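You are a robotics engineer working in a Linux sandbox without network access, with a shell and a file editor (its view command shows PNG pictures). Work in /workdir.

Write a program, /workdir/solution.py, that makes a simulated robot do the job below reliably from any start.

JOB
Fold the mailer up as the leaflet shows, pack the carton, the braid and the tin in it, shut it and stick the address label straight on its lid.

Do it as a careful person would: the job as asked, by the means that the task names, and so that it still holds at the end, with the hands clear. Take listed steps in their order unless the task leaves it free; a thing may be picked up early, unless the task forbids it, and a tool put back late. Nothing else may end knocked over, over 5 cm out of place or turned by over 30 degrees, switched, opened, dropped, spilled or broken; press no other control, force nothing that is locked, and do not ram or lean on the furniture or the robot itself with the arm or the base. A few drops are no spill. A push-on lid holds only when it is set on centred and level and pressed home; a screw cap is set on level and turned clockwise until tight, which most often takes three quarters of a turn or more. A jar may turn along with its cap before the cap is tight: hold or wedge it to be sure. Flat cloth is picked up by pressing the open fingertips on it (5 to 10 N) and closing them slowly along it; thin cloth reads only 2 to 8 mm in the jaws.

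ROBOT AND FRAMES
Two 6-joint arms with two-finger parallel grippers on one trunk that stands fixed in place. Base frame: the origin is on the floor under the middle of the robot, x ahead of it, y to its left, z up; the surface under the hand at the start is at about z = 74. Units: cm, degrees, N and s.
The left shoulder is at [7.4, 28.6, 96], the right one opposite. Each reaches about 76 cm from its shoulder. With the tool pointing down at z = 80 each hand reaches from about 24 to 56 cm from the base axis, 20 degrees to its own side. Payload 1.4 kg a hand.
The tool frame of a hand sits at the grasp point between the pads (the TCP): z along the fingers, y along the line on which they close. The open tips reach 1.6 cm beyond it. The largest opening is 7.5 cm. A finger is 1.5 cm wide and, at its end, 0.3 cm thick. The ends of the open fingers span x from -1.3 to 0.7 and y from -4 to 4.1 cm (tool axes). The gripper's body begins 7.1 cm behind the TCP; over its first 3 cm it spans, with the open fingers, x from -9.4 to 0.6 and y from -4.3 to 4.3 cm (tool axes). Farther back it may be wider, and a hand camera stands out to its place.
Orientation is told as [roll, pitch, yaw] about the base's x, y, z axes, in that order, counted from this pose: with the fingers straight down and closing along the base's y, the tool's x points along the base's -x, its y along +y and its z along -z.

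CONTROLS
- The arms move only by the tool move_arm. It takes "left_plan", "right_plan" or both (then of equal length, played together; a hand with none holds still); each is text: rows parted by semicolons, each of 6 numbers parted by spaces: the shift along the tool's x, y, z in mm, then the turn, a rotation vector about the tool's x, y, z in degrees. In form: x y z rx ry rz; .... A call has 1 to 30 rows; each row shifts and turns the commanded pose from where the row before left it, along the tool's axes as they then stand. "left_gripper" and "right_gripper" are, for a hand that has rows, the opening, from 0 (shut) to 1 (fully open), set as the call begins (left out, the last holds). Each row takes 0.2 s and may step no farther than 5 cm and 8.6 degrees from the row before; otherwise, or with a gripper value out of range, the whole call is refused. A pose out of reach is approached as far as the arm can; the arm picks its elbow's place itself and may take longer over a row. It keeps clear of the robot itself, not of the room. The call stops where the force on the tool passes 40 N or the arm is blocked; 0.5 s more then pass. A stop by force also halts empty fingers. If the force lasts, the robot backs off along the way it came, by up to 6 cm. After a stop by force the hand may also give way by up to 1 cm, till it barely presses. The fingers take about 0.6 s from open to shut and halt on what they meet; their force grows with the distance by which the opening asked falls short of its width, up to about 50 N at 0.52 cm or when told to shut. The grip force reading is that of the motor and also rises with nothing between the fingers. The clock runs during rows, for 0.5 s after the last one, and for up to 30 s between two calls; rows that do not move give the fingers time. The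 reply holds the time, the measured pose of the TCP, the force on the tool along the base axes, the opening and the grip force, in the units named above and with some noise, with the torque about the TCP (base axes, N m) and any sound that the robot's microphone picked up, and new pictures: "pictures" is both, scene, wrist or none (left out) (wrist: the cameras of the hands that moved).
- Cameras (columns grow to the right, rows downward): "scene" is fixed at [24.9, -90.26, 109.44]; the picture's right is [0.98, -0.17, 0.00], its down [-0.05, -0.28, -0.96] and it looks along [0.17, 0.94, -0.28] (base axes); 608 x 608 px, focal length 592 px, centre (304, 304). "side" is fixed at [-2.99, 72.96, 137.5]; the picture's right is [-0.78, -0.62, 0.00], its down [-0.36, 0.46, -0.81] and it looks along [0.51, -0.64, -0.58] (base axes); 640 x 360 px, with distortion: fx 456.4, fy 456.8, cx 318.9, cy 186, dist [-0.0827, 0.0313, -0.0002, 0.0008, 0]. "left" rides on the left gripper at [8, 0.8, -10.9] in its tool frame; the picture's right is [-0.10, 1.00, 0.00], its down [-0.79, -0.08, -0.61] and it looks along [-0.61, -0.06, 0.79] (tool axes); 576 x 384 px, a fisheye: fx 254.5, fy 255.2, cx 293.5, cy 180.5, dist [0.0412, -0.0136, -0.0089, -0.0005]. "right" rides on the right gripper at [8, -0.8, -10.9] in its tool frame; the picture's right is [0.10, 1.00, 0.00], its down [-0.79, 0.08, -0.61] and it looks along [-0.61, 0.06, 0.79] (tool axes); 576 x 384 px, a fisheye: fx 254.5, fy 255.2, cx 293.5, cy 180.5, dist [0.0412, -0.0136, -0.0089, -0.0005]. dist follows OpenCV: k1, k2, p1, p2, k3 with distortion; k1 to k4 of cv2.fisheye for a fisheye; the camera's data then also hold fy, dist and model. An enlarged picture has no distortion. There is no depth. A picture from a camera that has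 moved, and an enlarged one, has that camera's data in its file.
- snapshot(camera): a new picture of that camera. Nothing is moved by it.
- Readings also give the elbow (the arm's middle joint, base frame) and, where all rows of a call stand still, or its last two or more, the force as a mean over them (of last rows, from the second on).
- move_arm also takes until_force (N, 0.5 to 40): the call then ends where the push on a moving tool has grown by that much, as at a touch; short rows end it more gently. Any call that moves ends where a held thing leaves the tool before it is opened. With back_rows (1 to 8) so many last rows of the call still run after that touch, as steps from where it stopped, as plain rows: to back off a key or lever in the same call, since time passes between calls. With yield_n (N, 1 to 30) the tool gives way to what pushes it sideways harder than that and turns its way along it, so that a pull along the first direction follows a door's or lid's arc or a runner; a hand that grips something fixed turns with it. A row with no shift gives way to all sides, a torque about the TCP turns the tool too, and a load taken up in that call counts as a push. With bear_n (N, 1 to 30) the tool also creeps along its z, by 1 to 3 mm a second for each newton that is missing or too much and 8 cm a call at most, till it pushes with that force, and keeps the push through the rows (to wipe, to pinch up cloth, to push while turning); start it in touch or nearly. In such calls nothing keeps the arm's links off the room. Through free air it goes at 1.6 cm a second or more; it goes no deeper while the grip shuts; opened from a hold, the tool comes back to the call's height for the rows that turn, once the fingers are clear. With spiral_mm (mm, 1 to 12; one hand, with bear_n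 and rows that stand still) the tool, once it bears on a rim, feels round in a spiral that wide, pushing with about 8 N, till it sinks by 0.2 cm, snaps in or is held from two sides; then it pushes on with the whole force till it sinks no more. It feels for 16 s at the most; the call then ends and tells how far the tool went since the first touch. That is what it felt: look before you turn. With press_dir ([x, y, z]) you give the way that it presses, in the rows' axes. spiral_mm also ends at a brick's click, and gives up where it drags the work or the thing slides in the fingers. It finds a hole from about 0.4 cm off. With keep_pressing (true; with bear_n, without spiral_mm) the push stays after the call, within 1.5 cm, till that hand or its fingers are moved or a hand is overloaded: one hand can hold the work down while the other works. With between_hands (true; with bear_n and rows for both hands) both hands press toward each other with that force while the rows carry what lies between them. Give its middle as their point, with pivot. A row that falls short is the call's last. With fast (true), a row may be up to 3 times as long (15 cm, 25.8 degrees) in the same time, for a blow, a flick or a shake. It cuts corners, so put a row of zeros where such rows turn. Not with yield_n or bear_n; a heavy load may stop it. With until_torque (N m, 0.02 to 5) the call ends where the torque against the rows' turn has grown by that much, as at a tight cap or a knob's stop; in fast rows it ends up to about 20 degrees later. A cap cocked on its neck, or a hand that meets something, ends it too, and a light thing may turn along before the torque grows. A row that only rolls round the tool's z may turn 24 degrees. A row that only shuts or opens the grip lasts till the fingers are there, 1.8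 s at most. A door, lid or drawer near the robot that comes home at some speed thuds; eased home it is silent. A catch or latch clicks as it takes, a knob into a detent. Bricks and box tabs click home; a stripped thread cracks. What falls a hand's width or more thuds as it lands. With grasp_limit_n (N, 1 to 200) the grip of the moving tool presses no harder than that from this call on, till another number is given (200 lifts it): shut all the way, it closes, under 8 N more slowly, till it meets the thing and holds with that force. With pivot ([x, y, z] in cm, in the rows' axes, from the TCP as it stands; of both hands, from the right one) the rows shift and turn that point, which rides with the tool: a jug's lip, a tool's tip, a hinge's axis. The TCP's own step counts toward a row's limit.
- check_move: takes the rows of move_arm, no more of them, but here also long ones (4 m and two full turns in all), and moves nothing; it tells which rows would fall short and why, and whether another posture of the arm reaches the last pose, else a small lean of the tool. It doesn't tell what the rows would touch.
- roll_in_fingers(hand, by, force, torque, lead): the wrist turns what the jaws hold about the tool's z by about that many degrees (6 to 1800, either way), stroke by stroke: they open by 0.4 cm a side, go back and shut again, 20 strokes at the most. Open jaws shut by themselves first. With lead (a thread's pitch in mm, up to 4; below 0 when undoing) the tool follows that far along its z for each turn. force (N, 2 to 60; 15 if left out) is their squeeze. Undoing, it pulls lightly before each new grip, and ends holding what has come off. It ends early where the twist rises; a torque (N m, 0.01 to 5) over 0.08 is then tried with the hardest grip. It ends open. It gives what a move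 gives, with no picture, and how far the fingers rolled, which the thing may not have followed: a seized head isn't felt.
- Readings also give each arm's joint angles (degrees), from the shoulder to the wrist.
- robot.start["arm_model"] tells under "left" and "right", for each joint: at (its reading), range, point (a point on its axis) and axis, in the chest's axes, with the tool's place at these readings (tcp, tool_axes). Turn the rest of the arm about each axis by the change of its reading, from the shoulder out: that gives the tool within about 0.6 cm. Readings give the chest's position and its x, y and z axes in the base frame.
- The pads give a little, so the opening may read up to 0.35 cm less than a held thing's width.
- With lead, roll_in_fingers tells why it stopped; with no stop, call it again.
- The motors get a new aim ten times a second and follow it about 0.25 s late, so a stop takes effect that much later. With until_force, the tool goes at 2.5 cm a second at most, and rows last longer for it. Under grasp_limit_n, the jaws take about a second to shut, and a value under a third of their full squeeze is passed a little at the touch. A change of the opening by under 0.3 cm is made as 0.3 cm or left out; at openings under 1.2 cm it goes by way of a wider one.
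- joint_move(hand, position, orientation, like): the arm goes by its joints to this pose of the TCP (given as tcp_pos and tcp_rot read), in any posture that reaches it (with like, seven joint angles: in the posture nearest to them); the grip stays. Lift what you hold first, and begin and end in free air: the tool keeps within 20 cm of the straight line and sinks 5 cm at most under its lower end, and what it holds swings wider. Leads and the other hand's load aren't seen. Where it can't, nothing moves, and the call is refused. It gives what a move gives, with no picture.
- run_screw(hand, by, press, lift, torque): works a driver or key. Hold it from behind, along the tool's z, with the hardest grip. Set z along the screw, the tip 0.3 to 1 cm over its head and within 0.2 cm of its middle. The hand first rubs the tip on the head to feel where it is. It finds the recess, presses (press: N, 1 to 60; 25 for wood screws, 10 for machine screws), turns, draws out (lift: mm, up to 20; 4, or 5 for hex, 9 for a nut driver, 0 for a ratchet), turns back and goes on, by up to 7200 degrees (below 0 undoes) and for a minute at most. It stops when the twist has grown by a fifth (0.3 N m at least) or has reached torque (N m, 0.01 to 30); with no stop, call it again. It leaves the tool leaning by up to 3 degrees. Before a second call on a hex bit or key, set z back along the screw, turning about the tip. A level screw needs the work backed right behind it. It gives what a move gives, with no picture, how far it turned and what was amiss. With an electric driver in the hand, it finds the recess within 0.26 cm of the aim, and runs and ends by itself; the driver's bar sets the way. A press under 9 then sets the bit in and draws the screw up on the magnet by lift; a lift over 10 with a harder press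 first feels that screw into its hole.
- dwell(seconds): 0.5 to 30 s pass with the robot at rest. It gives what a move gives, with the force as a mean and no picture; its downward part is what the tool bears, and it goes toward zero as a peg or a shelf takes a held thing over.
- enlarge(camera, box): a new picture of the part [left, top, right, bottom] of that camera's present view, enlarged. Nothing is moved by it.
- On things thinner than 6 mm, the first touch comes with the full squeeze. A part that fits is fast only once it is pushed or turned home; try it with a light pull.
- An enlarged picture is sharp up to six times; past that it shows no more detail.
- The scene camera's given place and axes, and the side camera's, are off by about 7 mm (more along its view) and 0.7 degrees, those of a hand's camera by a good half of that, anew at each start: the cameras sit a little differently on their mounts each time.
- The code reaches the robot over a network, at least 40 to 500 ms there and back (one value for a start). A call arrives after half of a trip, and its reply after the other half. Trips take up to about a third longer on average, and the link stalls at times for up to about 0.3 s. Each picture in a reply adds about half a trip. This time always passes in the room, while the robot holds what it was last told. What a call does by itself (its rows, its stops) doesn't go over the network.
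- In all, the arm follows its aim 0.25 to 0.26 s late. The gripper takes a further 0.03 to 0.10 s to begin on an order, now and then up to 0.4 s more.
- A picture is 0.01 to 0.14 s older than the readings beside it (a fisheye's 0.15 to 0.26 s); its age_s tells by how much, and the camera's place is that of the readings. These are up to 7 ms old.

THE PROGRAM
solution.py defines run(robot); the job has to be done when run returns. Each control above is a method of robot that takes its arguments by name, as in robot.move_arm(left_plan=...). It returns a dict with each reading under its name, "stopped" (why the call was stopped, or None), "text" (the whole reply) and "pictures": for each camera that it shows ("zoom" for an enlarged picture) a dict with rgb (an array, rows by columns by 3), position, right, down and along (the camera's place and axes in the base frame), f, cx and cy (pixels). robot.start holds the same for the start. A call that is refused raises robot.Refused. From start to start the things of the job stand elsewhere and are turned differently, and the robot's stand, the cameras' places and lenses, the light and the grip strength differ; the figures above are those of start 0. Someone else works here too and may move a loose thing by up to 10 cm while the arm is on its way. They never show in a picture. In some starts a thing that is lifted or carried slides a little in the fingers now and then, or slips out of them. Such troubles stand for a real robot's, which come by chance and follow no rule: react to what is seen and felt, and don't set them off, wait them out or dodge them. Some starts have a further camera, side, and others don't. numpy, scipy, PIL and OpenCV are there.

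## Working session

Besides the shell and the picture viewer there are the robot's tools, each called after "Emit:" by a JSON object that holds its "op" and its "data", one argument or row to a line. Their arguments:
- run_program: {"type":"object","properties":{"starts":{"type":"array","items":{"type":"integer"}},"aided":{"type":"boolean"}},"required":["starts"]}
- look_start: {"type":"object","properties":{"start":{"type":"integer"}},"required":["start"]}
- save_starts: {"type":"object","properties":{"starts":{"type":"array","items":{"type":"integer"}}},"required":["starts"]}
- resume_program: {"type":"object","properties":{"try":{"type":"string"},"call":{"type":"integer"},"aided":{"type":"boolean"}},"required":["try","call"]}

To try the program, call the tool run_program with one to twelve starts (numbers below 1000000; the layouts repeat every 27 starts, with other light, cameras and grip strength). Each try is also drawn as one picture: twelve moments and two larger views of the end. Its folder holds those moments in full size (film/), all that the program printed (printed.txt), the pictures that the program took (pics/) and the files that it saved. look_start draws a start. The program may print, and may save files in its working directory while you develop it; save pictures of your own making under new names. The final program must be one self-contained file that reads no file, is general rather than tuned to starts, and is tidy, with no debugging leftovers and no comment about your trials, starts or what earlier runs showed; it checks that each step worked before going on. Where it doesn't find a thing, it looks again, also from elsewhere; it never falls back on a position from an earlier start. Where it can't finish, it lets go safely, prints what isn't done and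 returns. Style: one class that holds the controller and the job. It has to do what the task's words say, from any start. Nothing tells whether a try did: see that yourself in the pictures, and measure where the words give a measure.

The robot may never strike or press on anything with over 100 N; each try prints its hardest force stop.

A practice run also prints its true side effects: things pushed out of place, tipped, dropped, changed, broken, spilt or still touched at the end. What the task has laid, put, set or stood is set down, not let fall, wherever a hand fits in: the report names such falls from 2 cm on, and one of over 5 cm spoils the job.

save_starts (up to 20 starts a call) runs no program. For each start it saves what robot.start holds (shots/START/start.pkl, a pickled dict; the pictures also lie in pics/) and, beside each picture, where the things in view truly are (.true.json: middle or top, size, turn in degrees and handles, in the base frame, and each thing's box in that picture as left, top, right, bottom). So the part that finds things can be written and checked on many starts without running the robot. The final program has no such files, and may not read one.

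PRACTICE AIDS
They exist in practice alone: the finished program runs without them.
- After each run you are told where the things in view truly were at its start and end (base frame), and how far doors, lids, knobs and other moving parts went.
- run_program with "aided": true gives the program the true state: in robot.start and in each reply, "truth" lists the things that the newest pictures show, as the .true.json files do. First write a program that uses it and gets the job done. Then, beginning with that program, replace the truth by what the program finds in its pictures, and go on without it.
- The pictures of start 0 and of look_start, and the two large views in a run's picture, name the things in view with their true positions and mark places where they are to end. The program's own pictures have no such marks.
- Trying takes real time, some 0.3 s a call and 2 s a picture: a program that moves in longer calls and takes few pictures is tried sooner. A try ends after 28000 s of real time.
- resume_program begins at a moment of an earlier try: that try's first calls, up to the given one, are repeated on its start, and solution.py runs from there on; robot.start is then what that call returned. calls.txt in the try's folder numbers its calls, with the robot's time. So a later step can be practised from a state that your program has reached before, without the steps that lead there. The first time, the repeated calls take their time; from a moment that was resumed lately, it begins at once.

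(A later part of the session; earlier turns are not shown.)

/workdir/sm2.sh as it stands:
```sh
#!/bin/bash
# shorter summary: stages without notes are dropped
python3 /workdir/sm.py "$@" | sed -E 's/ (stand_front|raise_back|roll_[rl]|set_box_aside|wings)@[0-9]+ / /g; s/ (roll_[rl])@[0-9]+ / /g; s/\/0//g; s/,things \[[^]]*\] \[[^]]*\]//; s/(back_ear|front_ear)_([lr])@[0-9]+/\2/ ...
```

Emit:
{"op": "run_program", "data": {
  "starts": [1030,1032,1034,1035,1036,1037,1038,1039,1040,1041],
  "aided": true
}}

```text
start 1030: the program ran to its end; ended at 692 s after 377 calls; force stops 0; side effects: none; picture: runs/104_start1030/film.png
truly, at the start (base frame, cm): mailer middle [48.9, 12.1, 74.1], turned -124.0 degrees; carton middle [45.9, -29.4, 75.2], turned -97.0 degrees; mailer inside top [49.3, 11.9, 74.3], turned -124.0 degrees; braid middle [54.0, -30.8, 75.2], turned -104.0 degrees; tin middle [62.2, -32.2, 75.2], turned -92.0 degrees; address label middle [43.3, 39.3, 81.5], turned -79.0 degrees; label feeder middle [47.3, 40.0, 77.7], turned -79.0 degrees; mailer left front ear middle [48.0, 26.3, 74.1], turned to -0.0 degrees (shut 90.0, open 0.0); mailer front wall middle [41.6, 17.0, 74.1], turned to 0.0 degrees (shut 90.0, open 0.0); order tray middle [54.0, -30.8, 74.6], turned -100.0 degrees; mailer left wall top middle [58.3, 26.3, 74.1], turned to 0.0 degrees (shut 90.0, open 0.0); mailer left outer wall middle [56.1, 23.0, 74.1], turned to -0.0 degrees (shut 90.0, open 0.0); mailer left inner wall middle [60.5, 29.5, 74.1], turned to 0.0 degrees (shut 90.0, open 0.0); mailer right front ear middle [35.5, 7.5, 74.1], turned to -0.0 degrees (shut 90.0, open 0.0)
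truly, at the end (base frame, cm): mailer middle [40.2, 2.4, 74.1], turned -91.0 degrees; carton middle [40.7, 5.2, 75.1], turned 177.0 degrees; mailer inside top [40.6, 2.4, 74.3], turned -91.0 degrees; braid middle [40.7, -0.9, 75.1], turned 178.0 degrees; tin middle [40.9, 5.0, 76.7], turned -82.0 degrees; address label middle [40.5, 0.6, 81.4], turned -91.0 degrees; mailer right wall top middle [40.1, -6.6, 81.5], turned to 87.7 degrees (shut 90.0, open 0.0); mailer right lid wing middle [40.4, -5.2, 78.6], turned to 103.0 degrees (shut 90.0, open 0.0); mailer right front ear middle [37.2, -6.6, 77.7], turned to 89.5 degrees (shut 90.0, open 0.0); mailer right outer wall middle [40.1, -6.9, 77.8], turned to 89.6 degrees (shut 90.0, open 0.0); mailer right inner wall middle [40.1, -6.2, 77.9], turned to 91.8 degrees (shut 90.0, open 0.0); mailer right back ear middle [42.9, -6.6, 77.6], turned to 89.5 degrees (shut 90.0, open 0.0); mailer left wall top middle [40.3, 11.4, 81.5], turned to 86.7 degrees (shut 90.0, open 0.0); mailer lid middle [40.2, 2.4, 81.2], turned to 91.5 degrees (shut 90.0, open 0.0); mailer left outer wall middle [40.3, 11.8, 77.8], turned to 89.6 degrees (shut 90.0, open 0.0); mailer left front ear middle [37.4, 11.5, 77.7], turned to 89.5 degrees (shut 90.0, open 0.0)
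truly, parts that move: mailer left front ear turns from 90 (shut) to 0 (open) degrees: -0 at the start, -47.8 to 172 on the way, 89.5 at the end; mailer front wall turns from 90 (shut) to 0 (open) degrees: 0 at the start, 0 to 152 on the way, 89.3 at the end; mailer left wall top turns from 90 (shut) to 0 (open) degrees: 0 at the start, 0 to 98.6 on the way, 86.7 at the end; mailer left outer wall turns from 90 (shut) to 0 (open) degrees: -0 at the start, -0 to 90.4 on the way, 89.6 at the end; mailer left inner wall turns from 90 (shut) to 0 (open) degrees: 0 at the start, 0 to 110.2 on the way, 92.7 at the end; mailer right front ear turns from 90 (shut) to 0 (open) degrees: -0 at the start, -47.8 to 172 on the way, 89.5 at the end; mailer right inner wall turns from 90 (shut) to 0 (open) degrees: 0 at the start, 0 to 110.4 on the way, 91.8 at the end; mailer right wall top turns from 90 (shut) to 0 (open) degrees: 0 at the start, 0 to 98.4 on the way, 87.7 at the end

start 1032: the program ran to its end; ended at 1094 s after 531 calls; force stops 0; side effects: none; picture: runs/104_start1032/film.png
truly, at the start (base frame, cm): mailer middle [37.8, 10.0, 74.1], turned -97.0 degrees; carton middle [36.6, -29.6, 75.2], turned -86.0 degrees; mailer inside top [38.2, 9.9, 74.3], turned -97.0 degrees; braid middle [44.8, -29.5, 75.2], turned -93.0 degrees; tin middle [53.1, -29.4, 75.2], turned -81.0 degrees; address label middle [45.1, 37.5, 81.5], turned -62.0 degrees; mailer right inner wall middle [35.3, -10.7, 74.1], turned to 0.0 degrees (shut 90.0, open 0.0); mailer right wall top middle [35.7, -6.9, 74.1], turned to 0.0 degrees (shut 90.0, open 0.0); order tray middle [44.8, -29.5, 74.6], turned -89.0 degrees; mailer front wall middle [29.1, 11.1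, 74.1], turned to -0.0 degrees (shut 90.0, open 0.0); mailer right outer wall middle [36.2, -2.9, 74.1], turned to -0.0 degrees (shut 90.0, open 0.0); mailer left front ear middle [30.6, 22.2, 74.1], turned to -0.0 degrees (shut 90.0, open 0.0); mailer right front ear middle [27.8, -0.1, 74.1], turned to -0.0 degrees (shut 90.0, open 0.0); mailer left outer wall middle [39.4, 22.9, 74.1], turned to -0.0 degrees (shut 90.0, open 0.0); mailer right back ear middle [45.0, -2.3, 74.1], turned to 0.0 degrees (shut 90.0, open 0.0); mailer back wall middle [46.6, 8.9, 74.1], turned to -0.0 degrees (shut 90.0, open 0.0)
truly, at the end (base frame, cm): mailer middle [39.8, 2.1, 74.1], turned -89.0 degrees; carton middle [40.2, 4.9, 75.1], turned 2.0 degrees; mailer inside top [40.2, 2.1, 74.3], turned -89.0 degrees; braid middle [39.8, -1.1, 75.1], turned -179.0 degrees; tin middle [39.9, 4.6, 76.7], turned -88.0 degrees; address label middle [40.1, 0.5, 81.4], turned -89.0 degrees; mailer right wall top middle [40.0, -7.0, 81.5], turned to 89.4 degrees (shut 90.0, open 0.0); mailer right front ear middle [37.1, -7.0, 77.7], turned to 89.5 degrees (shut 90.0, open 0.0); mailer right lid wing middle [40.2, -5.5, 78.6], turned to 103.0 degrees (shut 90.0, open 0.0); mailer right outer wall middle [40.0, -7.3, 77.8], turned to 89.6 degrees (shut 90.0, open 0.0); mailer right inner wall middle [40.0, -6.6, 77.9], turned to 90.0 degrees (shut 90.0, open 0.0); mailer left wall top middle [39.6, 11.1, 81.5], turned to 87.0 degrees (shut 90.0, open 0.0); mailer lid middle [39.8, 2.1, 81.2], turned to 91.5 degrees (shut 90.0, open 0.0); mailer left outer wall middle [39.6, 11.4, 77.8], turned to 89.6 degrees (shut 90.0, open 0.0); mailer left front ear middle [36.7, 11.0, 77.7], turned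 to 89.5 degrees (shut 90.0, open 0.0); mailer left inner wall middle [39.6, 10.7, 77.9], turned to 92.4 degrees (shut 90.0, open 0.0)
truly, parts that move: mailer right inner wall turns from 90 (shut) to 0 (open) degrees: 0 at the start, 0 to 110.5 on the way, 90 at the end; mailer right wall top turns from 90 (shut) to 0 (open) degrees: 0 at the start, 0 to 98.6 on the way, 89.4 at the end; mailer front wall turns from 90 (shut) to 0 (open) degrees: -0 at the start, -0 to 151.5 on the way, 89.3 at the end; mailer right outer wall turns from 90 (shut) to 0 (open) degrees: -0 at the start, -0 to 90.4 on the way, 89.6 at the end; mailer left front ear turns from 90 (shut) to 0 (open) degrees: -0 at the start, -45.9 to 172 on the way, 89.5 at the end; mailer right front ear turns from 90 (shut) to 0 (open) degrees: -0 at the start, -45.9 to 172 on the way, 89.5 at the end; mailer left outer wall turns from 90 (shut) to 0 (open) degrees: -0 at the start, -0 to 90.4 on the way, 89.6 at the end; mailer right back ear turns from 90 (shut) to 0 (open) degrees: 0 at the start, 0 to 172 on the way, 89.5 at the end

start 1034: the program ran to its end; ended at 200 s after 118 calls; force stops 4, the hardest at 46 N; side effects: none; picture: runs/104_start1034/film.png
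truly, at the start (base frame, cm): mailer middle [45.6, -2.4, 74.1], turned -133.0 degrees; carton middle [43.1, -43.1, 75.2], turned -88.0 degrees; mailer inside top [45.9, -2.6, 74.3], turned -133.0 degrees; braid middle [51.3, -43.2, 75.2], turned -95.0 degrees; tin middle [59.6, -43.4, 75.2], turned -83.0 degrees; address label middle [44.3, 27.4, 81.5], turned -69.0 degrees; label feeder middle [48.1, 28.9, 77.7], turned -69.0 degrees; order tray middle [51.3, -43.2, 74.6], turned -91.0 degrees; mailer left front ear middle [46.9, 11.8, 74.1], turned to -0.0 degrees (shut 90.0, open 0.0); mailer right inner wall middle [31.4, -17.6, 74.1], turned to 0.0 degrees (shut 90.0, open 0.0); mailer front wall middle [39.2, 3.6, 74.1], turned to 0.0 degrees (shut 90.0, open 0.0); mailer right wall top middle [34.0, -14.8, 74.1], turned to 0.0 degrees (shut 90.0, open 0.0)
truly, at the end (base frame, cm): mailer middle [38.1, -3.8, 74.1], turned -90.0 degrees; carton middle [43.1, -43.1, 75.2], turned -88.0 degrees; mailer inside top [38.5, -3.8, 74.3], turned -90.0 degrees; braid middle [51.3, -43.2, 75.2], turned -95.0 degrees; tin middle [59.6, -43.4, 75.2], turned -83.0 degrees; address label middle [44.3, 27.4, 81.5], turned -69.0 degrees; mailer front wall middle [29.4, -3.8, 74.2], turned to 0.0 degrees (shut 90.0, open 0.0); mailer right front ear middle [29.5, -15.0, 74.2], turned to 0.0 degrees (shut 90.0, open 0.0); mailer back wall middle [46.9, -3.8, 74.2], turned to 0.0 degrees (shut 90.0, open 0.0); mailer right back ear middle [46.8, -12.7, 76.4], turned to 91.2 degrees (shut 90.0, open 0.0); mailer left back ear middle [46.8, 5.2, 76.4], turned to 90.9 degrees (shut 90.0, open 0.0); mailer right outer wall middle [38.1, -16.8, 74.2], turned to 0.0 degrees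 (shut 90.0, open 0.0); mailer left outer wall middle [38.1, 9.2, 74.2], turned to 0.0 degrees (shut 90.0, open 0.0); mailer left front ear middle [29.5, 7.5, 74.2], turned to 0.1 degrees (shut 90.0, open 0.0); mailer right wall top middle [38.1, -20.8, 74.2], turned to 0.0 degrees (shut 90.0, open 0.0); mailer lid middle [55.6, -3.8, 74.2], turned to -0.0 degrees (shut 90.0, open 0.0)
truly, parts that move: mailer left front ear turns from 90 (shut) to 0 (open) degrees: -0 at the start, -0 to 0.1 on the way, 0.1 at the end; mailer right inner wall turns from 90 (shut) to 0 (open) degrees: 0 at the start, 0 to 0 on the way, 0 at the end; mailer front wall turns from 90 (shut) to 0 (open) degrees: 0 at the start, 0 to 0 on the way, 0 at the end; mailer right wall top turns from 90 (shut) to 0 (open) degrees: 0 at the start, 0 to 0 on the way, 0 at the end; mailer right outer wall turns from 90 (shut) to 0 (open) degrees: -0 at the start, -0 to -0 on the way, 0 at the end; mailer right back ear turns from 90 (shut) to 0 (open) degrees: 0 at the start, 0 to 172 on the way, 91.2 at the end; mailer right lid wing turns from 90 (shut) to 0 (open) degrees: 0 at the start, 0 to 0 on the way, 0 at the end; mailer right front ear turns from 90 (shut) to 0 (open) degrees: -0 at the start, -0 to -0 on the way, 0 at the end

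start 1035: the program ran to its end; ended at 664 s after 381 calls; force stops 0; side effects: none; picture: runs/104_start1035/film.png
truly, at the start (base frame, cm): mailer middle [42.6, -3.6, 74.1], turned -108.0 degrees; carton middle [48.4, -42.0, 75.2], turned 94.0 degrees; mailer inside top [43.0, -3.7, 74.3], turned -108.0 degrees; braid middle [40.2, -42.1, 75.2], turned 87.0 degrees; tin middle [31.9, -42.2, 75.2], turned 99.0 degrees; address label middle [44.7, 29.9, 81.5], turned -89.0 degrees; label feeder middle [48.8, 30.0, 77.7], turned -89.0 degrees; order tray middle [40.2, -42.1, 74.6], turned 91.0 degrees; mailer left inner wall middle [49.3, 16.2, 74.1], turned to 0.0 degrees (shut 90.0, open 0.0); mailer left front ear middle [38.0, 9.9, 74.1], turned to -0.0 degrees (shut 90.0, open 0.0); mailer left wall top middle [48.0, 12.6, 74.1], turned to 0.0 degrees (shut 90.0, open 0.0); mailer left outer wall middle [46.8, 8.8, 74.1], turned to -0.0 degrees (shut 90.0, open 0.0); mailer right inner wall middle [36.0, -23.4, 74.1], turned to 0.0 degrees (shut 90.0, open 0.0); mailer front wall middle [34.3, -0.8, 74.1], turned to 0.0 degrees (shut 90.0, open 0.0)
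truly, at the end (base frame, cm): mailer middle [41.4, -7.2, 74.1], turned -89.0 degrees; carton middle [42.1, -4.6, 75.1], turned -178.0 degrees; mailer inside top [41.8, -7.2, 74.3], turned -89.0 degrees; braid middle [41.9, -10.5, 75.1], turned -179.0 degrees; tin middle [41.7, -4.6, 76.7], turned 150.0 degrees; address label middle [41.8, -9.0, 81.4], turned -89.0 degrees; mailer right wall top middle [41.5, -16.2, 81.5], turned to 85.8 degrees (shut 90.0, open 0.0); mailer right front ear middle [38.6, -16.2, 77.7], turned to 89.5 degrees (shut 90.0, open 0.0); mailer right outer wall middle [41.5, -16.5, 77.8], turned to 89.6 degrees (shut 90.0, open 0.0); mailer right lid wing middle [41.7, -14.8, 78.6], turned to 102.9 degrees (shut 90.0, open 0.0); mailer right inner wall middle [41.5, -15.8, 77.9], turned to 93.6 degrees (shut 90.0, open 0.0); mailer right back ear middle [44.3, -16.1, 77.6], turned to 89.5 degrees (shut 90.0, open 0.0); mailer left wall top middle [41.2, 1.9, 81.5], turned to 86.6 degrees (shut 90.0, open 0.0); mailer lid middle [41.4, -7.2, 81.2], turned to 91.5 degrees (shut 90.0, open 0.0); mailer left outer wall middle [41.2, 2.2, 77.8], turned to 89.6 degrees (shut 90.0, open 0.0); mailer left front ear middle [38.3, 1.8, 77.7], turned to 89.5 degrees (shut 90.0, open 0.0)
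truly, parts that move: mailer left inner wall turns from 90 (shut) to 0 (open) degrees: 0 at the start, 0 to 110.7 on the way, 92.8 at the end; mailer left front ear turns from 90 (shut) to 0 (open) degrees: -0 at the start, -33 to 172 on the way, 89.5 at the end; mailer left wall top turns from 90 (shut) to 0 (open) degrees: 0 at the start, 0 to 99.2 on the way, 86.6 at the end; mailer left outer wall turns from 90 (shut) to 0 (open) degrees: -0 at the start, -0 to 90.4 on the way, 89.6 at the end; mailer right inner wall turns from 90 (shut) to 0 (open) degrees: 0 at the start, 0 to 110.1 on the way, 93.6 at the end; mailer front wall turns from 90 (shut) to 0 (open) degrees: 0 at the start, 0 to 148.4 on the way, 89.3 at the end; mailer right wall top turns from 90 (shut) to 0 (open) degrees: 0 at the start, 0 to 98.3 on the way, 85.8 at the end; mailer right outer wall turns from 90 (shut) to 0 (open) degrees: -0 at the start, -0 to 90.4 on the way, 89.6 at the end

start 1036: the program ran to its end; ended at 819 s after 388 calls; force stops 0; side effects: none; picture: runs/104_start1036/film.png
truly, at the start (base frame, cm): mailer middle [45.7, 12.0, 74.1], turned -77.0 degrees; carton middle [45.9, -23.8, 75.2], turned -96.0 degrees; mailer inside top [46.1, 12.1, 74.3], turned -77.0 degrees; braid middle [54.0, -25.1, 75.2], turned -103.0 degrees; tin middle [62.2, -26.5, 75.2], turned -91.0 degrees; address label middle [49.6, 46.2, 81.5], turned -121.0 degrees; mailer left front ear middle [34.7, 21.0, 74.1], turned to -0.0 degrees (shut 90.0, open 0.0); mailer left outer wall middle [42.7, 24.7, 74.1], turned to -0.0 degrees (shut 90.0, open 0.0); mailer front wall middle [37.2, 10.0, 74.1], turned to 0.0 degrees (shut 90.0, open 0.0); mailer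 left wall top middle [41.8, 28.6, 74.1], turned to 0.0 degrees (shut 90.0, open 0.0); mailer left inner wall middle [40.9, 32.3, 74.1], turned to 0.0 degrees (shut 90.0, open 0.0); mailer left back ear middle [51.5, 25.0, 74.1], turned to 0.0 degrees (shut 90.0, open 0.0); mailer back wall middle [54.3, 14.0, 74.1], turned to -0.0 degrees (shut 90.0, open 0.0); mailer right front ear middle [39.9, -0.9, 74.1], turned to -0.0 degrees (shut 90.0, open 0.0); mailer right outer wall middle [48.7, -0.6, 74.1], turned to -0.0 degrees (shut 90.0, open 0.0); mailer left lid wing middle [60.1, 26.6, 74.1], turned to 0.0 degrees (shut 90.0, open 0.0)
truly, at the end (base frame, cm): mailer middle [43.5, 5.9, 74.1], turned -102.0 degrees; carton middle [44.2, 8.3, 75.1], turned 169.0 degrees; mailer inside top [43.8, 5.8, 74.3], turned -102.0 degrees; braid middle [43.4, 2.3, 75.1], turned 168.0 degrees; tin middle [44.8, 8.0, 76.7], turned -112.0 degrees; address label middle [43.2, 4.2, 81.4], turned -102.0 degrees; mailer right wall top middle [41.6, -3.0, 81.5], turned to 88.4 degrees (shut 90.0, open 0.0); mailer right front ear middle [38.8, -2.3, 77.7], turned to 90.0 degrees (shut 90.0, open 0.0); mailer right lid wing middle [42.1, -1.6, 78.6], turned to 103.0 degrees (shut 90.0, open 0.0); mailer right outer wall middle [41.6, -3.3, 77.8], turned to 89.6 degrees (shut 90.0, open 0.0); mailer right inner wall middle [41.7, -2.6, 77.9], turned to 91.1 degrees (shut 90.0, open 0.0); mailer right back ear middle [44.4, -3.5, 77.6], turned to 89.9 degrees (shut 90.0, open 0.0); mailer left wall top middle [45.3, 14.7, 81.5], turned to 87.1 degrees (shut 90.0, open 0.0); mailer lid middle [43.5, 5.9, 81.2], turned to 91.5 degrees (shut 90.0, open 0.0); mailer left outer wall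 middle [45.4, 15.0, 77.8], turned to 89.7 degrees (shut 90.0, open 0.0); mailer left front ear middle [42.4, 15.3, 77.7], turned to 90.0 degrees (shut 90.0, open 0.0)
truly, parts that move: mailer left front ear turns from 90 (shut) to 0 (open) degrees: -0 at the start, -37.6 to 172 on the way, 90 at the end; mailer left outer wall turns from 90 (shut) to 0 (open) degrees: -0 at the start, -0 to 90.4 on the way, 89.7 at the end; mailer front wall turns from 90 (shut) to 0 (open) degrees: 0 at the start, -0.1 to 149.4 on the way, 89.3 at the end; mailer left wall top turns from 90 (shut) to 0 (open) degrees: 0 at the start, 0 to 98.9 on the way, 87.1 at the end; mailer left inner wall turns from 90 (shut) to 0 (open) degrees: 0 at the start, 0 to 110.2 on the way, 92.4 at the end; mailer left back ear turns from 90 (shut) to 0 (open) degrees: 0 at the start, 0 to 172 on the way, 89.5 at the end; mailer back wall turns from 90 (shut) to 0 (open) degrees: -0 at the start, -0.1 to 91.1 on the way, 91 at the end; mailer right front ear turns from 90 (shut) to 0 (open) degrees: -0 at the start, -37.6 to 172 on the way, 90 at the end

start 1037: the program ran to its end; ended at 675 s after 382 calls; force stops 0; side effects: none; picture: runs/104_start1037/film.png
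truly, at the start (base frame, cm): mailer middle [42.0, -1.5, 74.1], turned -145.0 degrees; carton middle [36.0, -42.5, 75.2], turned -90.0 degrees; mailer inside top [42.2, -1.8, 74.3], turned -145.0 degrees; braid middle [44.2, -43.0, 75.2], turned -97.0 degrees; tin middle [52.5, -43.5, 75.2], turned -85.0 degrees; address label middle [48.8, 30.5, 81.5], turned -83.0 degrees; label feeder middle [52.8, 31.0, 77.7], turned -83.0 degrees; order tray middle [44.2, -43.0, 74.6], turned -93.0 degrees; mailer left front ear middle [46.2, 12.1, 74.1], turned to -0.0 degrees (shut 90.0, open 0.0); mailer front wall middle [36.9, 5.7, 74.1], turned to 0.0 degrees (shut 90.0, open 0.0)
truly, at the end (base frame, cm): mailer middle [41.5, -5.5, 74.1], turned -92.0 degrees; carton middle [42.5, -2.8, 75.1], turned -2.0 degrees; mailer inside top [41.9, -5.5, 74.3], turned -92.0 degrees; braid middle [41.6, -8.7, 75.1], turned -2.0 degrees; tin middle [42.0, -2.7, 76.7], turned -57.0 degrees; address label middle [41.5, -7.2, 81.4], turned -92.0 degrees; mailer right wall top middle [41.2, -14.5, 81.5], turned to 85.7 degrees (shut 90.0, open 0.0); mailer right lid wing middle [41.5, -13.1, 78.6], turned to 102.9 degrees (shut 90.0, open 0.0); mailer right front ear middle [38.3, -14.4, 77.7], turned to 89.5 degrees (shut 90.0, open 0.0); mailer right outer wall middle [41.2, -14.8, 77.8], turned to 89.6 degrees (shut 90.0, open 0.0); mailer right inner wall middle [41.2, -14.1, 77.9], turned to 93.7 degrees (shut 90.0, open 0.0); mailer right back ear middle [44.0, -14.5, 77.6], turned to 89.5 degrees (shut 90.0, open 0.0); mailer left wall top middle [41.7, 3.6, 81.5], turned to 87.0 degrees (shut 90.0, open 0.0); mailer lid middle [41.5, -5.5, 81.2], turned to 91.5 degrees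 (shut 90.0, open 0.0); mailer left outer wall middle [41.7, 3.9, 77.8], turned to 89.6 degrees (shut 90.0, open 0.0); mailer left front ear middle [38.8, 3.6, 77.7], turned to 89.5 degrees (shut 90.0, open 0.0)
truly, parts that move: mailer left front ear turns from 90 (shut) to 0 (open) degrees: -0 at the start, -31.6 to 172 on the way, 89.5 at the end; mailer front wall turns from 90 (shut) to 0 (open) degrees: 0 at the start, 0 to 148.1 on the way, 89.3 at the end; mailer right lid wing turns from 90 (shut) to 0 (open) degrees: 0 at the start, -0.9 to 172 on the way, 102.9 at the end; mailer right back ear turns from 90 (shut) to 0 (open) degrees: 0 at the start, 0 to 172 on the way, 89.5 at the end; mailer right wall top turns from 90 (shut) to 0 (open) degrees: -0 at the start, -0 to 98.6 on the way, 85.7 at the end; mailer right inner wall turns from 90 (shut) to 0 (open) degrees: -0 at the start, -0 to 110.2 on the way, 93.7 at the end; mailer right outer wall turns from 90 (shut) to 0 (open) degrees: -0 at the start, -0 to 90.4 on the way, 89.6 at the end; mailer lid turns from 90 (shut) to 0 (open) degrees: -0 at the start, -1.4 to 91.5 on the way, 91.5 at the end

start 1038: the program ran to its end; ended at 715 s after 395 calls; force stops 0; side effects: parcel left back ear is still touched; picture: runs/104_start1038/film.png
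truly, at the start (base frame, cm): mailer middle [34.4, -2.3, 74.1], turned -75.0 degrees; carton middle [28.1, -40.4, 75.2], turned -91.0 degrees; mailer inside top [34.8, -2.2, 74.3], turned -75.0 degrees; braid middle [36.3, -41.0, 75.2], turned -98.0 degrees; tin middle [44.6, -41.6, 75.2], turned -86.0 degrees; address label middle [37.8, 32.8, 81.5], turned -59.0 degrees; mailer front wall middle [26.0, -4.7, 74.1], turned to -0.0 degrees (shut 90.0, open 0.0); mailer left front ear middle [23.1, 6.2, 74.1], turned to -0.0 degrees (shut 90.0, open 0.0); mailer left outer wall middle [31.0, 10.2, 74.1], turned to -0.0 degrees (shut 90.0, open 0.0); mailer left wall top middle [29.9, 14.0, 74.1], turned to 0.0 degrees (shut 90.0, open 0.0); mailer back wall middle [42.9, 0.0, 74.1], turned to -0.0 degrees (shut 90.0, open 0.0); mailer right front ear middle [29.0, -15.5, 74.1], turned to -0.0 degrees (shut 90.0, open 0.0); mailer left back ear middle [39.8, 10.8, 74.1], turned to 0.0 degrees (shut 90.0, open 0.0); mailer right outer wall middle [37.8, -14.9, 74.1], turned to -0.0 degrees (shut 90.0, open 0.0); mailer left inner wall middle [28.9, 17.8, 74.1], turned to 0.0 degrees (shut 90.0, open 0.0); mailer right back ear middle [45.7, -10.9, 74.1], turned to 0.0 degrees (shut 90.0, open 0.0)
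truly, at the end (base frame, cm): mailer middle [40.0, 0.1, 74.1], turned -89.0 degrees; carton middle [28.1, -40.4, 75.2], turned -91.0 degrees; mailer inside top [40.4, 0.1, 74.3], turned -89.0 degrees; braid middle [36.3, -41.0, 75.2], turned -98.0 degrees; tin middle [44.6, -41.6, 75.2], turned -86.0 degrees; address label middle [37.8, 32.8, 81.5], turned -59.0 degrees; mailer left back ear middle [42.6, 9.1, 77.6], turned to 91.0 degrees (shut 90.0, open 0.0); mailer left front ear middle [36.7, 8.8, 77.8], turned to 95.9 degrees (shut 90.0, open 0.0); mailer left outer wall middle [39.7, 13.1, 74.2], turned to 0.1 degrees (shut 90.0, open 0.0); mailer left lid wing middle [44.8, 11.1, 86.3], turned to 0.1 degrees (shut 90.0, open 0.0); mailer back wall middle [45.1, 0.2, 77.8], turned to 90.9 degrees (shut 90.0, open 0.0); mailer left wall top middle [39.6, 17.1, 74.2], turned to -0.0 degrees (shut 90.0, open 0.0); mailer right lid wing middle [45.5, -10.6, 86.3], turned to -1.4 degrees (shut 90.0, open 0.0); mailer right inner wall middle [40.3, -10.2, 81.4], turned to 64.0 degrees (shut 90.0, open 0.0); mailer front wall middle [34.6, 0.0, 77.8], turned to 86.1 degrees (shut 90.0, open 0.0); mailer right wall top middle [40.4, -13.7, 80.2], turned to 50.6 degrees (shut 90.0, open 0.0)
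truly, parts that move: mailer front wall turns from 90 (shut) to 0 (open) degrees: -0 at the start, -0 to 148.4 on the way, 86.1 at the end; mailer left front ear turns from 90 (shut) to 0 (open) degrees: -0 at the start, -33.3 to 172 on the way, 95.9 at the end; mailer left outer wall turns from 90 (shut) to 0 (open) degrees: -0 at the start, -0 to 7.4 on the way, 0.1 at the end; mailer left wall top turns from 90 (shut) to 0 (open) degrees: 0 at the start, 0 to 0 on the way, -0 at the end; mailer back wall turns from 90 (shut) to 0 (open) degrees: -0 at the start, -0 to 91.2 on the way, 90.9 at the end; mailer right front ear turns from 90 (shut) to 0 (open) degrees: -0 at the start, -33.3 to 172 on the way, 89.8 at the end; mailer left back ear turns from 90 (shut) to 0 (open) degrees: 0 at the start, 0 to 172 on the way, 91 at the end; mailer right outer wall turns from 90 (shut) to 0 (open) degrees: -0 at the start, -0 to 90.4 on the way, 88.4 at the end

start 1039: the program ran to its end; ended at 785 s after 401 calls; force stops 0; side effects: none; picture: runs/104_start1039/film.png
truly, at the start (base frame, cm): mailer middle [42.8, 3.0, 74.1], turned -132.0 degrees; carton middle [35.4, -37.0, 75.2], turned -101.0 degrees; mailer inside top [43.1, 2.8, 74.3], turned -132.0 degrees; braid middle [43.3, -39.0, 75.2], turned -108.0 degrees; tin middle [51.4, -41.1, 75.2], turned -96.0 degrees; address label middle [41.6, 35.9, 81.5], turned -123.0 degrees; label feeder middle [45.0, 33.7, 77.7], turned -123.0 degrees; mailer right inner wall middle [28.8, -12.4, 74.1], turned to 0.0 degrees (shut 90.0, open 0.0); mailer right wall top middle [31.4, -9.5, 74.1], turned to 0.0 degrees (shut 90.0, open 0.0); mailer right outer wall middle [34.1, -6.6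, 74.1], turned to -0.0 degrees (shut 90.0, open 0.0); mailer right back ear middle [41.7, -11.1, 74.1], turned to 0.0 degrees (shut 90.0, open 0.0); mailer right front ear middle [28.8, 0.5, 74.1], turned to -0.0 degrees (shut 90.0, open 0.0); mailer right lid wing middle [48.4, -16.7, 74.1], turned to 0.0 degrees (shut 90.0, open 0.0); mailer left front ear middle [44.0, 17.2, 74.1], turned to -0.0 degrees (shut 90.0, open 0.0); mailer back wall middle [49.4, -2.9, 74.1], turned to -0.0 degrees (shut 90.0, open 0.0); order tray middle [43.3, -39.0, 74.6], turned -104.0 degrees
truly, at the end (base frame, cm): mailer middle [44.9, -3.7, 74.1], turned -111.0 degrees; carton middle [46.2, -1.2, 75.1], turned -20.0 degrees; mailer inside top [45.3, -3.8, 74.3], turned -111.0 degrees; braid middle [43.9, -6.7, 75.1], turned 160.0 degrees; tin middle [45.8, -1.2, 76.7], turned -106.0 degrees; address label middle [44.5, -5.5, 81.4], turned -111.0 degrees; mailer right wall top middle [41.7, -12.1, 81.5], turned to 84.9 degrees (shut 90.0, open 0.0); mailer right front ear middle [39.0, -11.0, 77.7], turned to 90.0 degrees (shut 90.0, open 0.0); mailer right lid wing middle [42.4, -10.8, 78.6], turned to 103.0 degrees (shut 90.0, open 0.0); mailer right outer wall middle [41.6, -12.4, 77.8], turned to 89.7 degrees (shut 90.0, open 0.0); mailer right inner wall middle [41.8, -11.7, 78.0], turned to 94.5 degrees (shut 90.0, open 0.0); mailer right back ear middle [44.3, -13.1, 77.6], turned to 89.8 degrees (shut 90.0, open 0.0); mailer left wall top middle [48.2, 4.7, 81.5], turned to 88.8 degrees (shut 90.0, open 0.0); mailer lid middle [44.9, -3.7, 81.2], turned to 91.5 degrees (shut 90.0, open 0.0); mailer left outer wall middle [48.3, 5.1, 77.8], turned to 89.6 degrees (shut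 90.0, open 0.0); mailer left front ear middle [45.5, 5.8, 77.7], turned to 89.9 degrees (shut 90.0, open 0.0)
truly, parts that move: mailer right inner wall turns from 90 (shut) to 0 (open) degrees: 0 at the start, 0 to 110.2 on the way, 94.5 at the end; mailer right wall top turns from 90 (shut) to 0 (open) degrees: 0 at the start, 0 to 98.6 on the way, 84.9 at the end; mailer right outer wall turns from 90 (shut) to 0 (open) degrees: -0 at the start, -0 to 90.4 on the way, 89.7 at the end; mailer right back ear turns from 90 (shut) to 0 (open) degrees: 0 at the start, 0 to 172 on the way, 89.8 at the end; mailer right front ear turns from 90 (shut) to 0 (open) degrees: -0 at the start, -37.2 to 172 on the way, 90 at the end; mailer right lid wing turns from 90 (shut) to 0 (open) degrees: 0 at the start, 0 to 172 on the way, 103 at the end; mailer left front ear turns from 90 (shut) to 0 (open) degrees: -0 at the start, -37.2 to 172 on the way, 89.9 at the end; mailer back wall turns from 90 (shut) to 0 (open) degrees: -0 at the start, -0 to 91.1 on the way, 91 at the end

start 1040: the program ran to its end; ended at 835 s after 463 calls; force stops 0; side effects: none; picture: runs/104_start1040/film.png
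truly, at the start (base frame, cm): mailer middle [50.5, 2.5, 74.1], turned -32.0 degrees; carton middle [45.1, -41.5, 75.2], turned -22.0 degrees; mailer inside top [50.7, 2.8, 74.3], turned -32.0 degrees; braid middle [48.5, -34.0, 75.2], turned -29.0 degrees; tin middle [52.0, -26.5, 75.2], turned -17.0 degrees; address label middle [54.5, 37.3, 81.5], turned -85.0 degrees; mailer left inner wall middle [32.9, 13.7, 74.1], turned to 0.0 degrees (shut 90.0, open 0.0); mailer left wall top middle [36.2, 11.6, 74.1], turned to 0.0 degrees (shut 90.0, open 0.0); mailer left outer wall middle [39.5, 9.5, 74.1], turned to -0.0 degrees (shut 90.0, open 0.0); mailer left front ear middle [36.3, 1.2, 74.1], turned to -0.0 degrees (shut 90.0, open 0.0); mailer left back ear middle [45.6, 15.9, 74.1], turned to 0.0 degrees (shut 90.0, open 0.0); mailer front wall middle [45.8, -4.9, 74.1], turned to 0.0 degrees (shut 90.0, open 0.0); mailer left lid wing middle [50.6, 23.0, 74.1], turned to 0.0 degrees (shut 90.0, open 0.0); mailer back wall middle [55.2, 10.0, 74.1], turned to -0.0 degrees (shut 90.0, open 0.0); order tray middle [48.5, -34.0, 74.6], turned -25.0 degrees; mailer lid middle [59.8, 17.2, 74.1], turned to -0.0 degrees (shut 90.0, open 0.0)
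truly, at the end (base frame, cm): mailer middle [40.0, 2.1, 74.1], turned -87.0 degrees; carton middle [40.9, 4.6, 75.1], turned -2.0 degrees; mailer inside top [40.4, 2.1, 74.3], turned -87.0 degrees; braid middle [40.8, -1.2, 75.1], turned 2.0 degrees; tin middle [40.7, 4.5, 76.7], turned -4.0 degrees; address label middle [40.4, 0.1, 81.4], turned -87.0 degrees; mailer right wall top middle [40.5, -6.9, 81.5], turned to 86.3 degrees (shut 90.0, open 0.0); mailer right front ear middle [37.6, -7.1, 77.7], turned to 89.5 degrees (shut 90.0, open 0.0); mailer right lid wing middle [40.7, -5.5, 78.6], turned to 102.9 degrees (shut 90.0, open 0.0); mailer right outer wall middle [40.5, -7.3, 77.8], turned to 89.6 degrees (shut 90.0, open 0.0); mailer right inner wall middle [40.5, -6.6, 77.9], turned to 93.2 degrees (shut 90.0, open 0.0); mailer right back ear middle [43.3, -6.8, 77.6], turned to 89.5 degrees (shut 90.0, open 0.0); mailer left wall top middle [39.6, 11.1, 81.5], turned to 87.1 degrees (shut 90.0, open 0.0); mailer lid middle [40.0, 2.1, 81.2], turned to 91.5 degrees (shut 90.0, open 0.0); mailer left outer wall middle [39.5, 11.4, 77.8], turned to 89.6 degrees (shut 90.0, open 0.0); mailer left front ear middle [36.7, 10.9, 77.7], turned to 89.5 degrees (shut 90.0, open 0.0)
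truly, parts that move: mailer left inner wall turns from 90 (shut) to 0 (open) degrees: 0 at the start, 0 to 110.1 on the way, 92.3 at the end; mailer left wall top turns from 90 (shut) to 0 (open) degrees: 0 at the start, 0 to 98.9 on the way, 87.1 at the end; mailer left outer wall turns from 90 (shut) to 0 (open) degrees: -0 at the start, -0 to 90.4 on the way, 89.6 at the end; mailer left front ear turns from 90 (shut) to 0 (open) degrees: -0 at the start, -38.3 to 172 on the way, 89.5 at the end; mailer left back ear turns from 90 (shut) to 0 (open) degrees: 0 at the start, 0 to 172 on the way, 89.5 at the end; mailer front wall turns from 90 (shut) to 0 (open) degrees: 0 at the start, 0 to 149.6 on the way, 89.3 at the end; mailer left lid wing turns from 90 (shut) to 0 (open) degrees: 0 at the start, 0 to 172 on the way, 103.2 at the end; mailer back wall turns from 90 (shut) to 0 (open) degrees: -0 at the start, -0 to 91.2 on the way, 91 at the end

start 1041: the program ran to its end; ended at 758 s after 393 calls; force stops 0; side effects: none; picture: runs/104_start1041/film.png
truly, at the start (base frame, cm): mailer middle [47.8, 5.3, 74.1], turned -64.0 degrees; carton middle [58.6, -28.9, 75.2], turned 96.0 degrees; mailer inside top [48.1, 5.5, 74.3], turned -64.0 degrees; braid middle [50.4, -29.3, 75.2], turned 89.0 degrees; tin middle [42.1, -29.8, 75.2], turned 101.0 degrees; address label middle [50.3, 43.8, 81.5], turned -76.0 degrees; mailer left front ear middle [35.1, 11.7, 74.1], turned to -0.0 degrees (shut 90.0, open 0.0); mailer left outer wall middle [42.1, 17.0, 74.1], turned to -0.0 degrees (shut 90.0, open 0.0); mailer left wall top middle [40.4, 20.6, 74.1], turned to 0.0 degrees (shut 90.0, open 0.0); mailer front wall middle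 [39.9, 1.5, 74.1], turned to 0.0 degrees (shut 90.0, open 0.0); mailer left inner wall middle [38.7, 24.1, 74.1], turned to 0.0 degrees (shut 90.0, open 0.0); mailer left back ear middle [50.6, 19.2, 74.1], turned to 0.0 degrees (shut 90.0, open 0.0); mailer back wall middle [55.7, 9.2, 74.1], turned to -0.0 degrees (shut 90.0, open 0.0); mailer right front ear middle [44.9, -8.6, 74.1], turned to -0.0 degrees (shut 90.0, open 0.0); mailer right outer wall middle [53.4, -6.4, 74.1], turned to -0.0 degrees (shut 90.0, open 0.0); mailer left lid wing middle [58.6, 22.7, 74.1], turned to 0.0 degrees (shut 90.0, open 0.0)
truly, at the end (base frame, cm): mailer middle [45.0, 4.0, 74.1], turned -85.0 degrees; carton middle [44.8, 6.7, 75.1], turned -174.0 degrees; mailer inside top [45.4, 4.0, 74.3], turned -85.0 degrees; braid middle [45.6, 0.8, 75.1], turned -175.0 degrees; address label middle [45.0, 1.8, 81.4], turned -85.0 degrees; mailer right wall top middle [45.7, -5.0, 81.5], turned to 86.0 degrees (shut 90.0, open 0.0); mailer right front ear middle [42.8, -5.2, 77.7], turned to 90.0 degrees (shut 90.0, open 0.0); mailer right lid wing middle [45.9, -3.6, 78.6], turned to 103.0 degrees (shut 90.0, open 0.0); mailer right outer wall middle [45.8, -5.4, 77.8], turned to 89.7 degrees (shut 90.0, open 0.0); mailer right inner wall middle [45.7, -4.7, 77.9], turned to 93.4 degrees (shut 90.0, open 0.0); mailer right back ear middle [48.5, -4.8, 77.6], turned to 89.9 degrees (shut 90.0, open 0.0); mailer left wall top middle [44.3, 12.9, 81.5], turned to 86.3 degrees (shut 90.0, open 0.0); mailer lid middle [45.0, 4.0, 81.2], turned to 91.5 degrees (shut 90.0, open 0.0); mailer left outer wall middle [44.2, 13.3, 77.8], turned to 89.7 degrees (shut 90.0, open 0.0); mailer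 left front ear middle [41.4, 12.7, 77.7], turned to 90.0 degrees (shut 90.0, open 0.0); mailer left inner wall middle [44.3, 12.6, 77.9], turned to 93.1 degrees (shut 90.0, open 0.0)
truly, parts that move: mailer left front ear turns from 90 (shut) to 0 (open) degrees: -0 at the start, -30 to 172 on the way, 90 at the end; mailer left outer wall turns from 90 (shut) to 0 (open) degrees: -0 at the start, -0 to 90.4 on the way, 89.7 at the end; mailer left wall top turns from 90 (shut) to 0 (open) degrees: 0 at the start, 0 to 98.9 on the way, 86.3 at the end; mailer front wall turns from 90 (shut) to 0 (open) degrees: 0 at the start, 0 to 147.7 on the way, 89.3 at the end; mailer left inner wall turns from 90 (shut) to 0 (open) degrees: 0 at the start, 0 to 109.8 on the way, 93.1 at the end; mailer left back ear turns from 90 (shut) to 0 (open) degrees: 0 at the start, 0 to 172 on the way, 89.5 at the end; mailer back wall turns from 90 (shut) to 0 (open) degrees: -0 at the start, -0 to 91.1 on the way, 91 at the end; mailer right front ear turns from 90 (shut) to 0 (open) degrees: -0 at the start, -30 to 172 on the way, 90 at the end
```

```bash
cd /workdir; cp final_104.py solution.py; ./sm2.sh 10
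```

```text
# 104_start1030 edge 28 square_up@11:(39 4 -90 0) r:91/91 l:90/91 stand_front@72:152,91 l:pinch 0.62,84/95 r:pinch 0.59,96/94 raise_back@123:32,62,89 lock_r@156:98,70,click change_hands@177:(38.5 0 -82.5 0) lock_l@196:99,70,click pack@217:box [ 39.   8. -84.],c7,c7(-0.1),c4(0.1),IN(-3.1 0.6 -1 0.8),b8,b9(-0.3),b8(0.1),IN(3.1 1.2 2 0.8),t9,t9,t8,IN(-3.2 1.2 0.9) make_room_for_lid@285:box [ 39.   2. -96.] fold_tuck@315:tuck103/108,tuck103/108 shut_lid@323:lid87/60 stick_label@339:L10,L10,plan(-0.5 0 45 -1),held(-0.1 0.2 0.98),stuck(1.1 1.00) END 377 real 882
  off [0.  0.1 0.1]
# 104_start1032 edge 23 square_up@11:(39 4 -90 0) r:90/92 l:91/92 stand_front@65:(39 4 -90 0),152,91,AGREE0.85,AGREE0.85 l:pinch 0.61,93/95 r:pinch 0.61,94/96 raise_back@267:34,70,89 lock_r@300:99,70,click change_hands@324:(38.5 -1 -85 0.03) lock_l@343:99,69,click pack@370:box [ 39.   6. -84.],c9,c9,c8,IN(-3.2 0.6 1 0.9),b8,b9(-0.1),b8(0.1),IN(2.9 0.1 1 0.8),t9,t9,t6,IN(-3.2 0.5 0.9) make_room_for_lid@438:box [ 39.   2. -96.] fold_tuck@468:tuck102/108,tuck101/108 shut_lid@476:lid87/60 stick_label@493:L10,L10,plan(-0.5 0 45 -1),held(-0.1 0.1 0.98),stuck(0.3 1.00) END 531 real 1326
  off [ 0.  0. -0.]
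# 104_start1034 edge 28 square_up@11:(39 -4 -90 0) r:91/91 l:87/91 stand_front@72:STOP80r,STOP91r,STOP103r,STOP103l,STOP114r,ERR Trouble('the front wall would not fold') stand_front_wall:1227 END 118 real 199
  off [-0.2 -0.3  0.1]
# 104_start1035 edge 23 square_up@11:(39 -2 -90 0) r:90/91 l:88/90 stand_front@65:148,89 l:pinch 0.62,86/94 r:pinch 0.59,102/94 raise_back@116:31,65,89 lock_r@149:98,70,click change_hands@177:(38.5 0 -82.5 0) lock_l@196:99,69,click pack@221:box [ 38.72  -0.81 -83.36],c8,c9,c8,IN(-2.9 0.9 0 0.9),b8,b9,b9,IN(3.2 0.6 1 0.8),t8,t8,t4,IN(-3.2 0.6 0.9) make_room_for_lid@289:box [ 40.5  -8.  -96. ] fold_tuck@319:tuck101/108,tuck101/108 shut_lid@327:lid91/60 stick_label@343:L10,L10,plan(-0.5 0 45 -1),held(0.1 0.2 0.96),stuck(0.7 1.00) END 381 real 849
  off [ 0.  -0.1  0. ]
# 104_start1036 edge 33 square_up@11:(39 10 -90 0) r:92/93 l:93/94 stand_front@65:149,89 l:pinch 0.61,91/96 r:pinch 0.59,96/96 raise_back@116:32,68,89 lock_r@149:98,70,click change_hands@174:(38.5 0 -90 0),AGREE0.83 lock_l@193:99,70,click pack@215:box [ 40.5  12.  -84. ],c8,c8(-0.2),c5(-0.1),IN(-3.1 0.5 0 0.9),b8,b9(-0.2),b8,IN(2.9 1.4 0 0.8),t9,t9,t9(0.1),t6,IN(-3.0 1.2 0.9) make_room_for_lid@285:box [ 42.   4. -92.] fold_tuck@315:tuck101/108,tuck101/108 shut_lid@323:lid87/60 stick_label@341:L10,L10,plan(1.2 0 45 1),L10,L10,held(0.2 0.1 1.00),stuck(0.8 0.91) END 388 real 999
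  off [ 0.   0.2 -0.2]
# 104_start1037 edge 28 square_up@11:(39 -0.5 -90 0),CAL8/1.5 r:88/91 l:86/91 stand_front@72:148,88 l:pinch 0.61,95/94 r:pinch 0.61,98/94 raise_back@123:35,71,90 lock_r@156:99,70,click change_hands@180:(38.5 0 -87.5 0) lock_l@199:99,70,click pack@222:box [ 39.05  -0.23 -87.78],c6,c9,c8,IN(-3.2 1.1 -1 0.9),b8,b9,b8(-0.2),IN(2.9 0.6 0 0.7),t9,t9,t9,IN(-3.3 0.8 0.9) make_room_for_lid@290:box [ 40.5  -6.  -96. ] fold_tuck@320:tuck103/108,tuck103/108 shut_lid@328:lid87/61 stick_label@344:L10,L10,plan(-0.5 0 45 -1),held(0.0 -0.4 0.96),stuck(1.0 1.00) END 382 real 858
  off [-0.2  0.1  0.2]
# 104_start1038 edge 18 square_up@11:(39 0 -90 0) r:91/92,92/92 l:88/92,89/92 stand_front@65:148,89 l:pinch 0.61,99/96 r:pinch 0.58,99/96 raise_back@117:32,69,89 lock_r@150:99,69,63,70,48,69,63,69,48,69,64,69,64,69,65,69,51,ERR Trouble('the right side wall would not lock') lock_side:1421,51 END 395 real 1088
  off [0.  0.  0.4]
# 104_start1039 edge 23 square_up@11:(39 0 -90 0) r:89/92 l:89/92 stand_front@79:149,89 l:pinch 0.62,87/96 r:pinch 0.57,94/96 raise_back@130:33,69,89 lock_r@163:99,70,click change_hands@187:(38.5 -13 -90 0) lock_l@206:99,70,click pack@232:box [ 39.  -2. -92.],c6,c8,c8,IN(-3.4 0.6 1 0.9),b8,b8(-0.4),b8(-0.1),IN(2.7 0.4 1 0.7),t9,t9(0.0),t7(-0.1),IN(-3.7 0.5 0.9) make_room_for_lid@300:box [  42.   -4. -100.] fold_tuck@330:tuck101/109,tuck101/109 shut_lid@338:lid87/59 stick_label@354:L10,L10,plan(1.2 0 45 1),L10,L10,held(-0.3 0.2 1.00),stuck(2.2 0.88) END 401 real 975
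  off [ 0.1 -0.1 -0.1]
# 104_start1040 edge 33 square_up@11:(39 1 -90 0) r:89/91 l:89/91 stand_front@93:150,89 l:pinch 0.6,94/97 r:pinch 0.57,104/95 raise_back@145:32,64,90 lock_r@178:98,69,46,69,64,70,click change_hands@262:(38.5 0 -90 0) lock_l@281:99,70,click pack@303:box [ 39.  10. -88.],c9,c6,c4,IN(-3.1 1.1 -4 0.9),b8,b9,b9,IN(2.7 1.1 2 0.8),t8,t8,t6,IN(-3.4 1.1 0.9) make_room_for_lid@371:box [ 39.   2. -96.] fold_tuck@401:tuck110/108,tuck110/108 shut_lid@409:lid87/60 stick_label@425:L10,L10,plan(-0.5 0 45 -1),held(0.0 0.2 0.98),stuck(0.4 0.96) END 463 real 1113
  off [ 0.   0.1 -0. ]
# 104_start1041 edge 28 square_up@11:(39 3.5 -90 0) r:90/92 l:90/92 stand_front@72:148,88 l:pinch 0.6,90/96 r:pinch 0.58,93/96 raise_back@123:31,59,89 lock_r@156:98,70,click change_hands@178:(38.5 0 -90 0) lock_l@197:99,70,click pack@223:box [ 39.   6. -88.],c8,c9,c8,IN(-3.8 0.9 1 0.9),b8,b9,b9,IN(2.5 0.7 -1 0.8),t6,t9,t5,IN(-3.4 0.3 0.9) make_room_for_lid@291:box [ 45.   6. -88.] fold_tuck@321:tuck104/108,tuck104/108 shut_lid@329:lid91/60 stick_label@346:L10,L10,plan(-0.1 0 45 -1),L10,L10,held(0.0 -0.3 0.97),stuck(0.3 1.00) END 393 real 952
  off [0.1 0.  0. ]
```

```bash
cd /workdir; cat lv.py | head -20; python3 lv.py 104_start1034 72 92 | cut -c1-200; grep '== cal' runs/104_start1034/log.txt | tail -1
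```

```text
import sys,re
# lv.py run a b : compact log lines between calls a and b
f='/workdir/runs/'+sys.argv[1]+'/log.txt'; a,b=int(sys.argv[2]),int(sys.argv[3]); hand=sys.argv[4] if len(sys.argv)>4 else 'lr'; c=0
for l in open(f):
    m=re.match(r'(\d+) ([lr])',l)
    if m: c=int(m[1])
    if not a<=c<=b or (m and m[2] not in hand): continue
    l=re.sub(r'\s+',' ',l); l=re.sub(r' t [\d.]+| rot \[.*?\]','',l)
    l=re.sub(r'-?\d+\.\d\d+',lambda m:('%.1f'%float(m[0])) if l[max(0,m.start()-2):m.start()]!='g ' else m[0],l)
    l=re.sub(r'\.(?=[ \]])','',l).replace('[ ','[').replace(' ]',']').replace('aim ','').replace('err ','e').replace('F [','F[')
    print(l[:150])
73 r [18 -3 14] e[-0.1 0.2 -0.3] F[-0 3 0] g 0.0 42.1 
74 r [18 -9 14] e[-0.1 -0.0 -0.1] F[-1 4 -0] g 0.0 42.6 
75 l [1.5 -0 1.3] e[0.0 0.2 0.0] F[1 -0 2] g 0.0 42.9 
76 l [1.5 -0 -0.1] e[0.1 0.1 0.4] F[-2 -2 6] g 0.0 43.8 
77 l [1.5 -0 0] e[-0.1 -0.2 -0.2] F[-4 3 24] g 0.0 42.9 
== press l 21 up -0.3 felt 24 in 2 
78 r [2.4 -10.7 9.7] e[-0.1 0.1 -0.2] F[0 -2 2] g 4.47 0.0 
79 r [2.4 -10.7 1.9] e[-0.2 0.1 -0.1] F[-1 -1 2] g 4.47 0.2 
80 r [2.4 -10.7 0.7] e[-0.1 -0.1 0.5] F[-2 3 4] g 4.47 0.1 stopped in row 8 (right hand): the force on the tool passed 
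81 l [1.9 -0.0 10.6] e[-0.3 -0.3 -0.5] F[-1 0 -2] g 2.51 0.0 
81 r [2.3 -10.8 10.6] e[0.2 -0.2 -0.2] F[0 -0 -3] g 4.47 0.1 
 T 82 lbe=91.0 rbe=91.3 [[38.7, -4.0, 74.2], -90.0, 0] 
 T 83 lbe=91.0 rbe=91.3 [[38.7, -4.0, 74.2], -90.0, 0] 
== loc 0 [38.5 -4.3 -89.5] {'front': 8} 
== agree 0.9 
== loc 0 [38.5 -4.3 -89.5] {'front': 8} 
== agree 0.9 
84 r [18 -3 14] e[0.1 -0.2 0.2] F[0 -6 -1] g 4.47 0.0 
85 r [18 -9 14] e[-0.1 -0.1 0.1] F[-1 3 1] g 4.47 0.0 
86 l [1.5 0 1.3] e[0.2 0.2 0.3] F[-0 -1 2] g 0.0 43.4 
87 l [1.5 0 -0.1] e[0.2 0.1 0.4] F[-4 -4 6] g 0.0 43.2 
88 l [1.5 0 0] e[-0.0 -0.1 -0.2] F[-3 1 23] g 0.0 42.7 
== press l 21 up -0.3 felt 23 in 2 
89 r [2.4 -10.7 9.7] e[0.1 0.3 -0.1] F[1 -0 2] g 4.47 0.0 
90 r [2.4 -10.7 1.9] e[0.3 0.1 0.0] F[-0 -0 2] g 4.47 0.1 
91 r [2.4 -10.7 0.7] e[0.2 -0.1 0.5] F[1 1 4] g 4.47 0.0 stopped in row 8 (right hand): the force on the tool passed 
92 l [1.9 0.0 10.7] e[-0.2 -0.3 -0.6] F[-1 -1 -1] g 2.51 0.1 
92 r [2.5 -10.8 10.6] e[0.2 -0.3 -0.4] F[-0 1 -2] g 4.47 0.0 
 T 93 lbe=91.0 rbe=91.3 [[38.7, -3.8, 74.2], -90.0, 0] 
 T 94 lbe=91.0 rbe=91.3 [[38.7, -3.8, 74.2], -90.0, 0] 
== loc 0 [38.5 -4.2 -89.6] {'front': 8} 
== agree 0.9 
== loc 0 [38.5 -4.2 -89.6] {'front': 8} 
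== agree 0.9 
== cal 8 1.02 [ 0.13 -0.07 -0.41 -0.01  1.32 -2.02 -0.21 -0.06  0.36 -0.14 -0.2   0.36  0.05  0.17  0.52  0.51  0.21 -0.56  0.27] [-0.2  -0.26  0.06 -0.6  -0.34  2.99  0.16 -0.02 -0.56 -0.34 -0.04  0.05  0.03  0.19  0.47  0.45  0.38 -0.11  0.42] [ 38.72  -4.22 -89.12]
```

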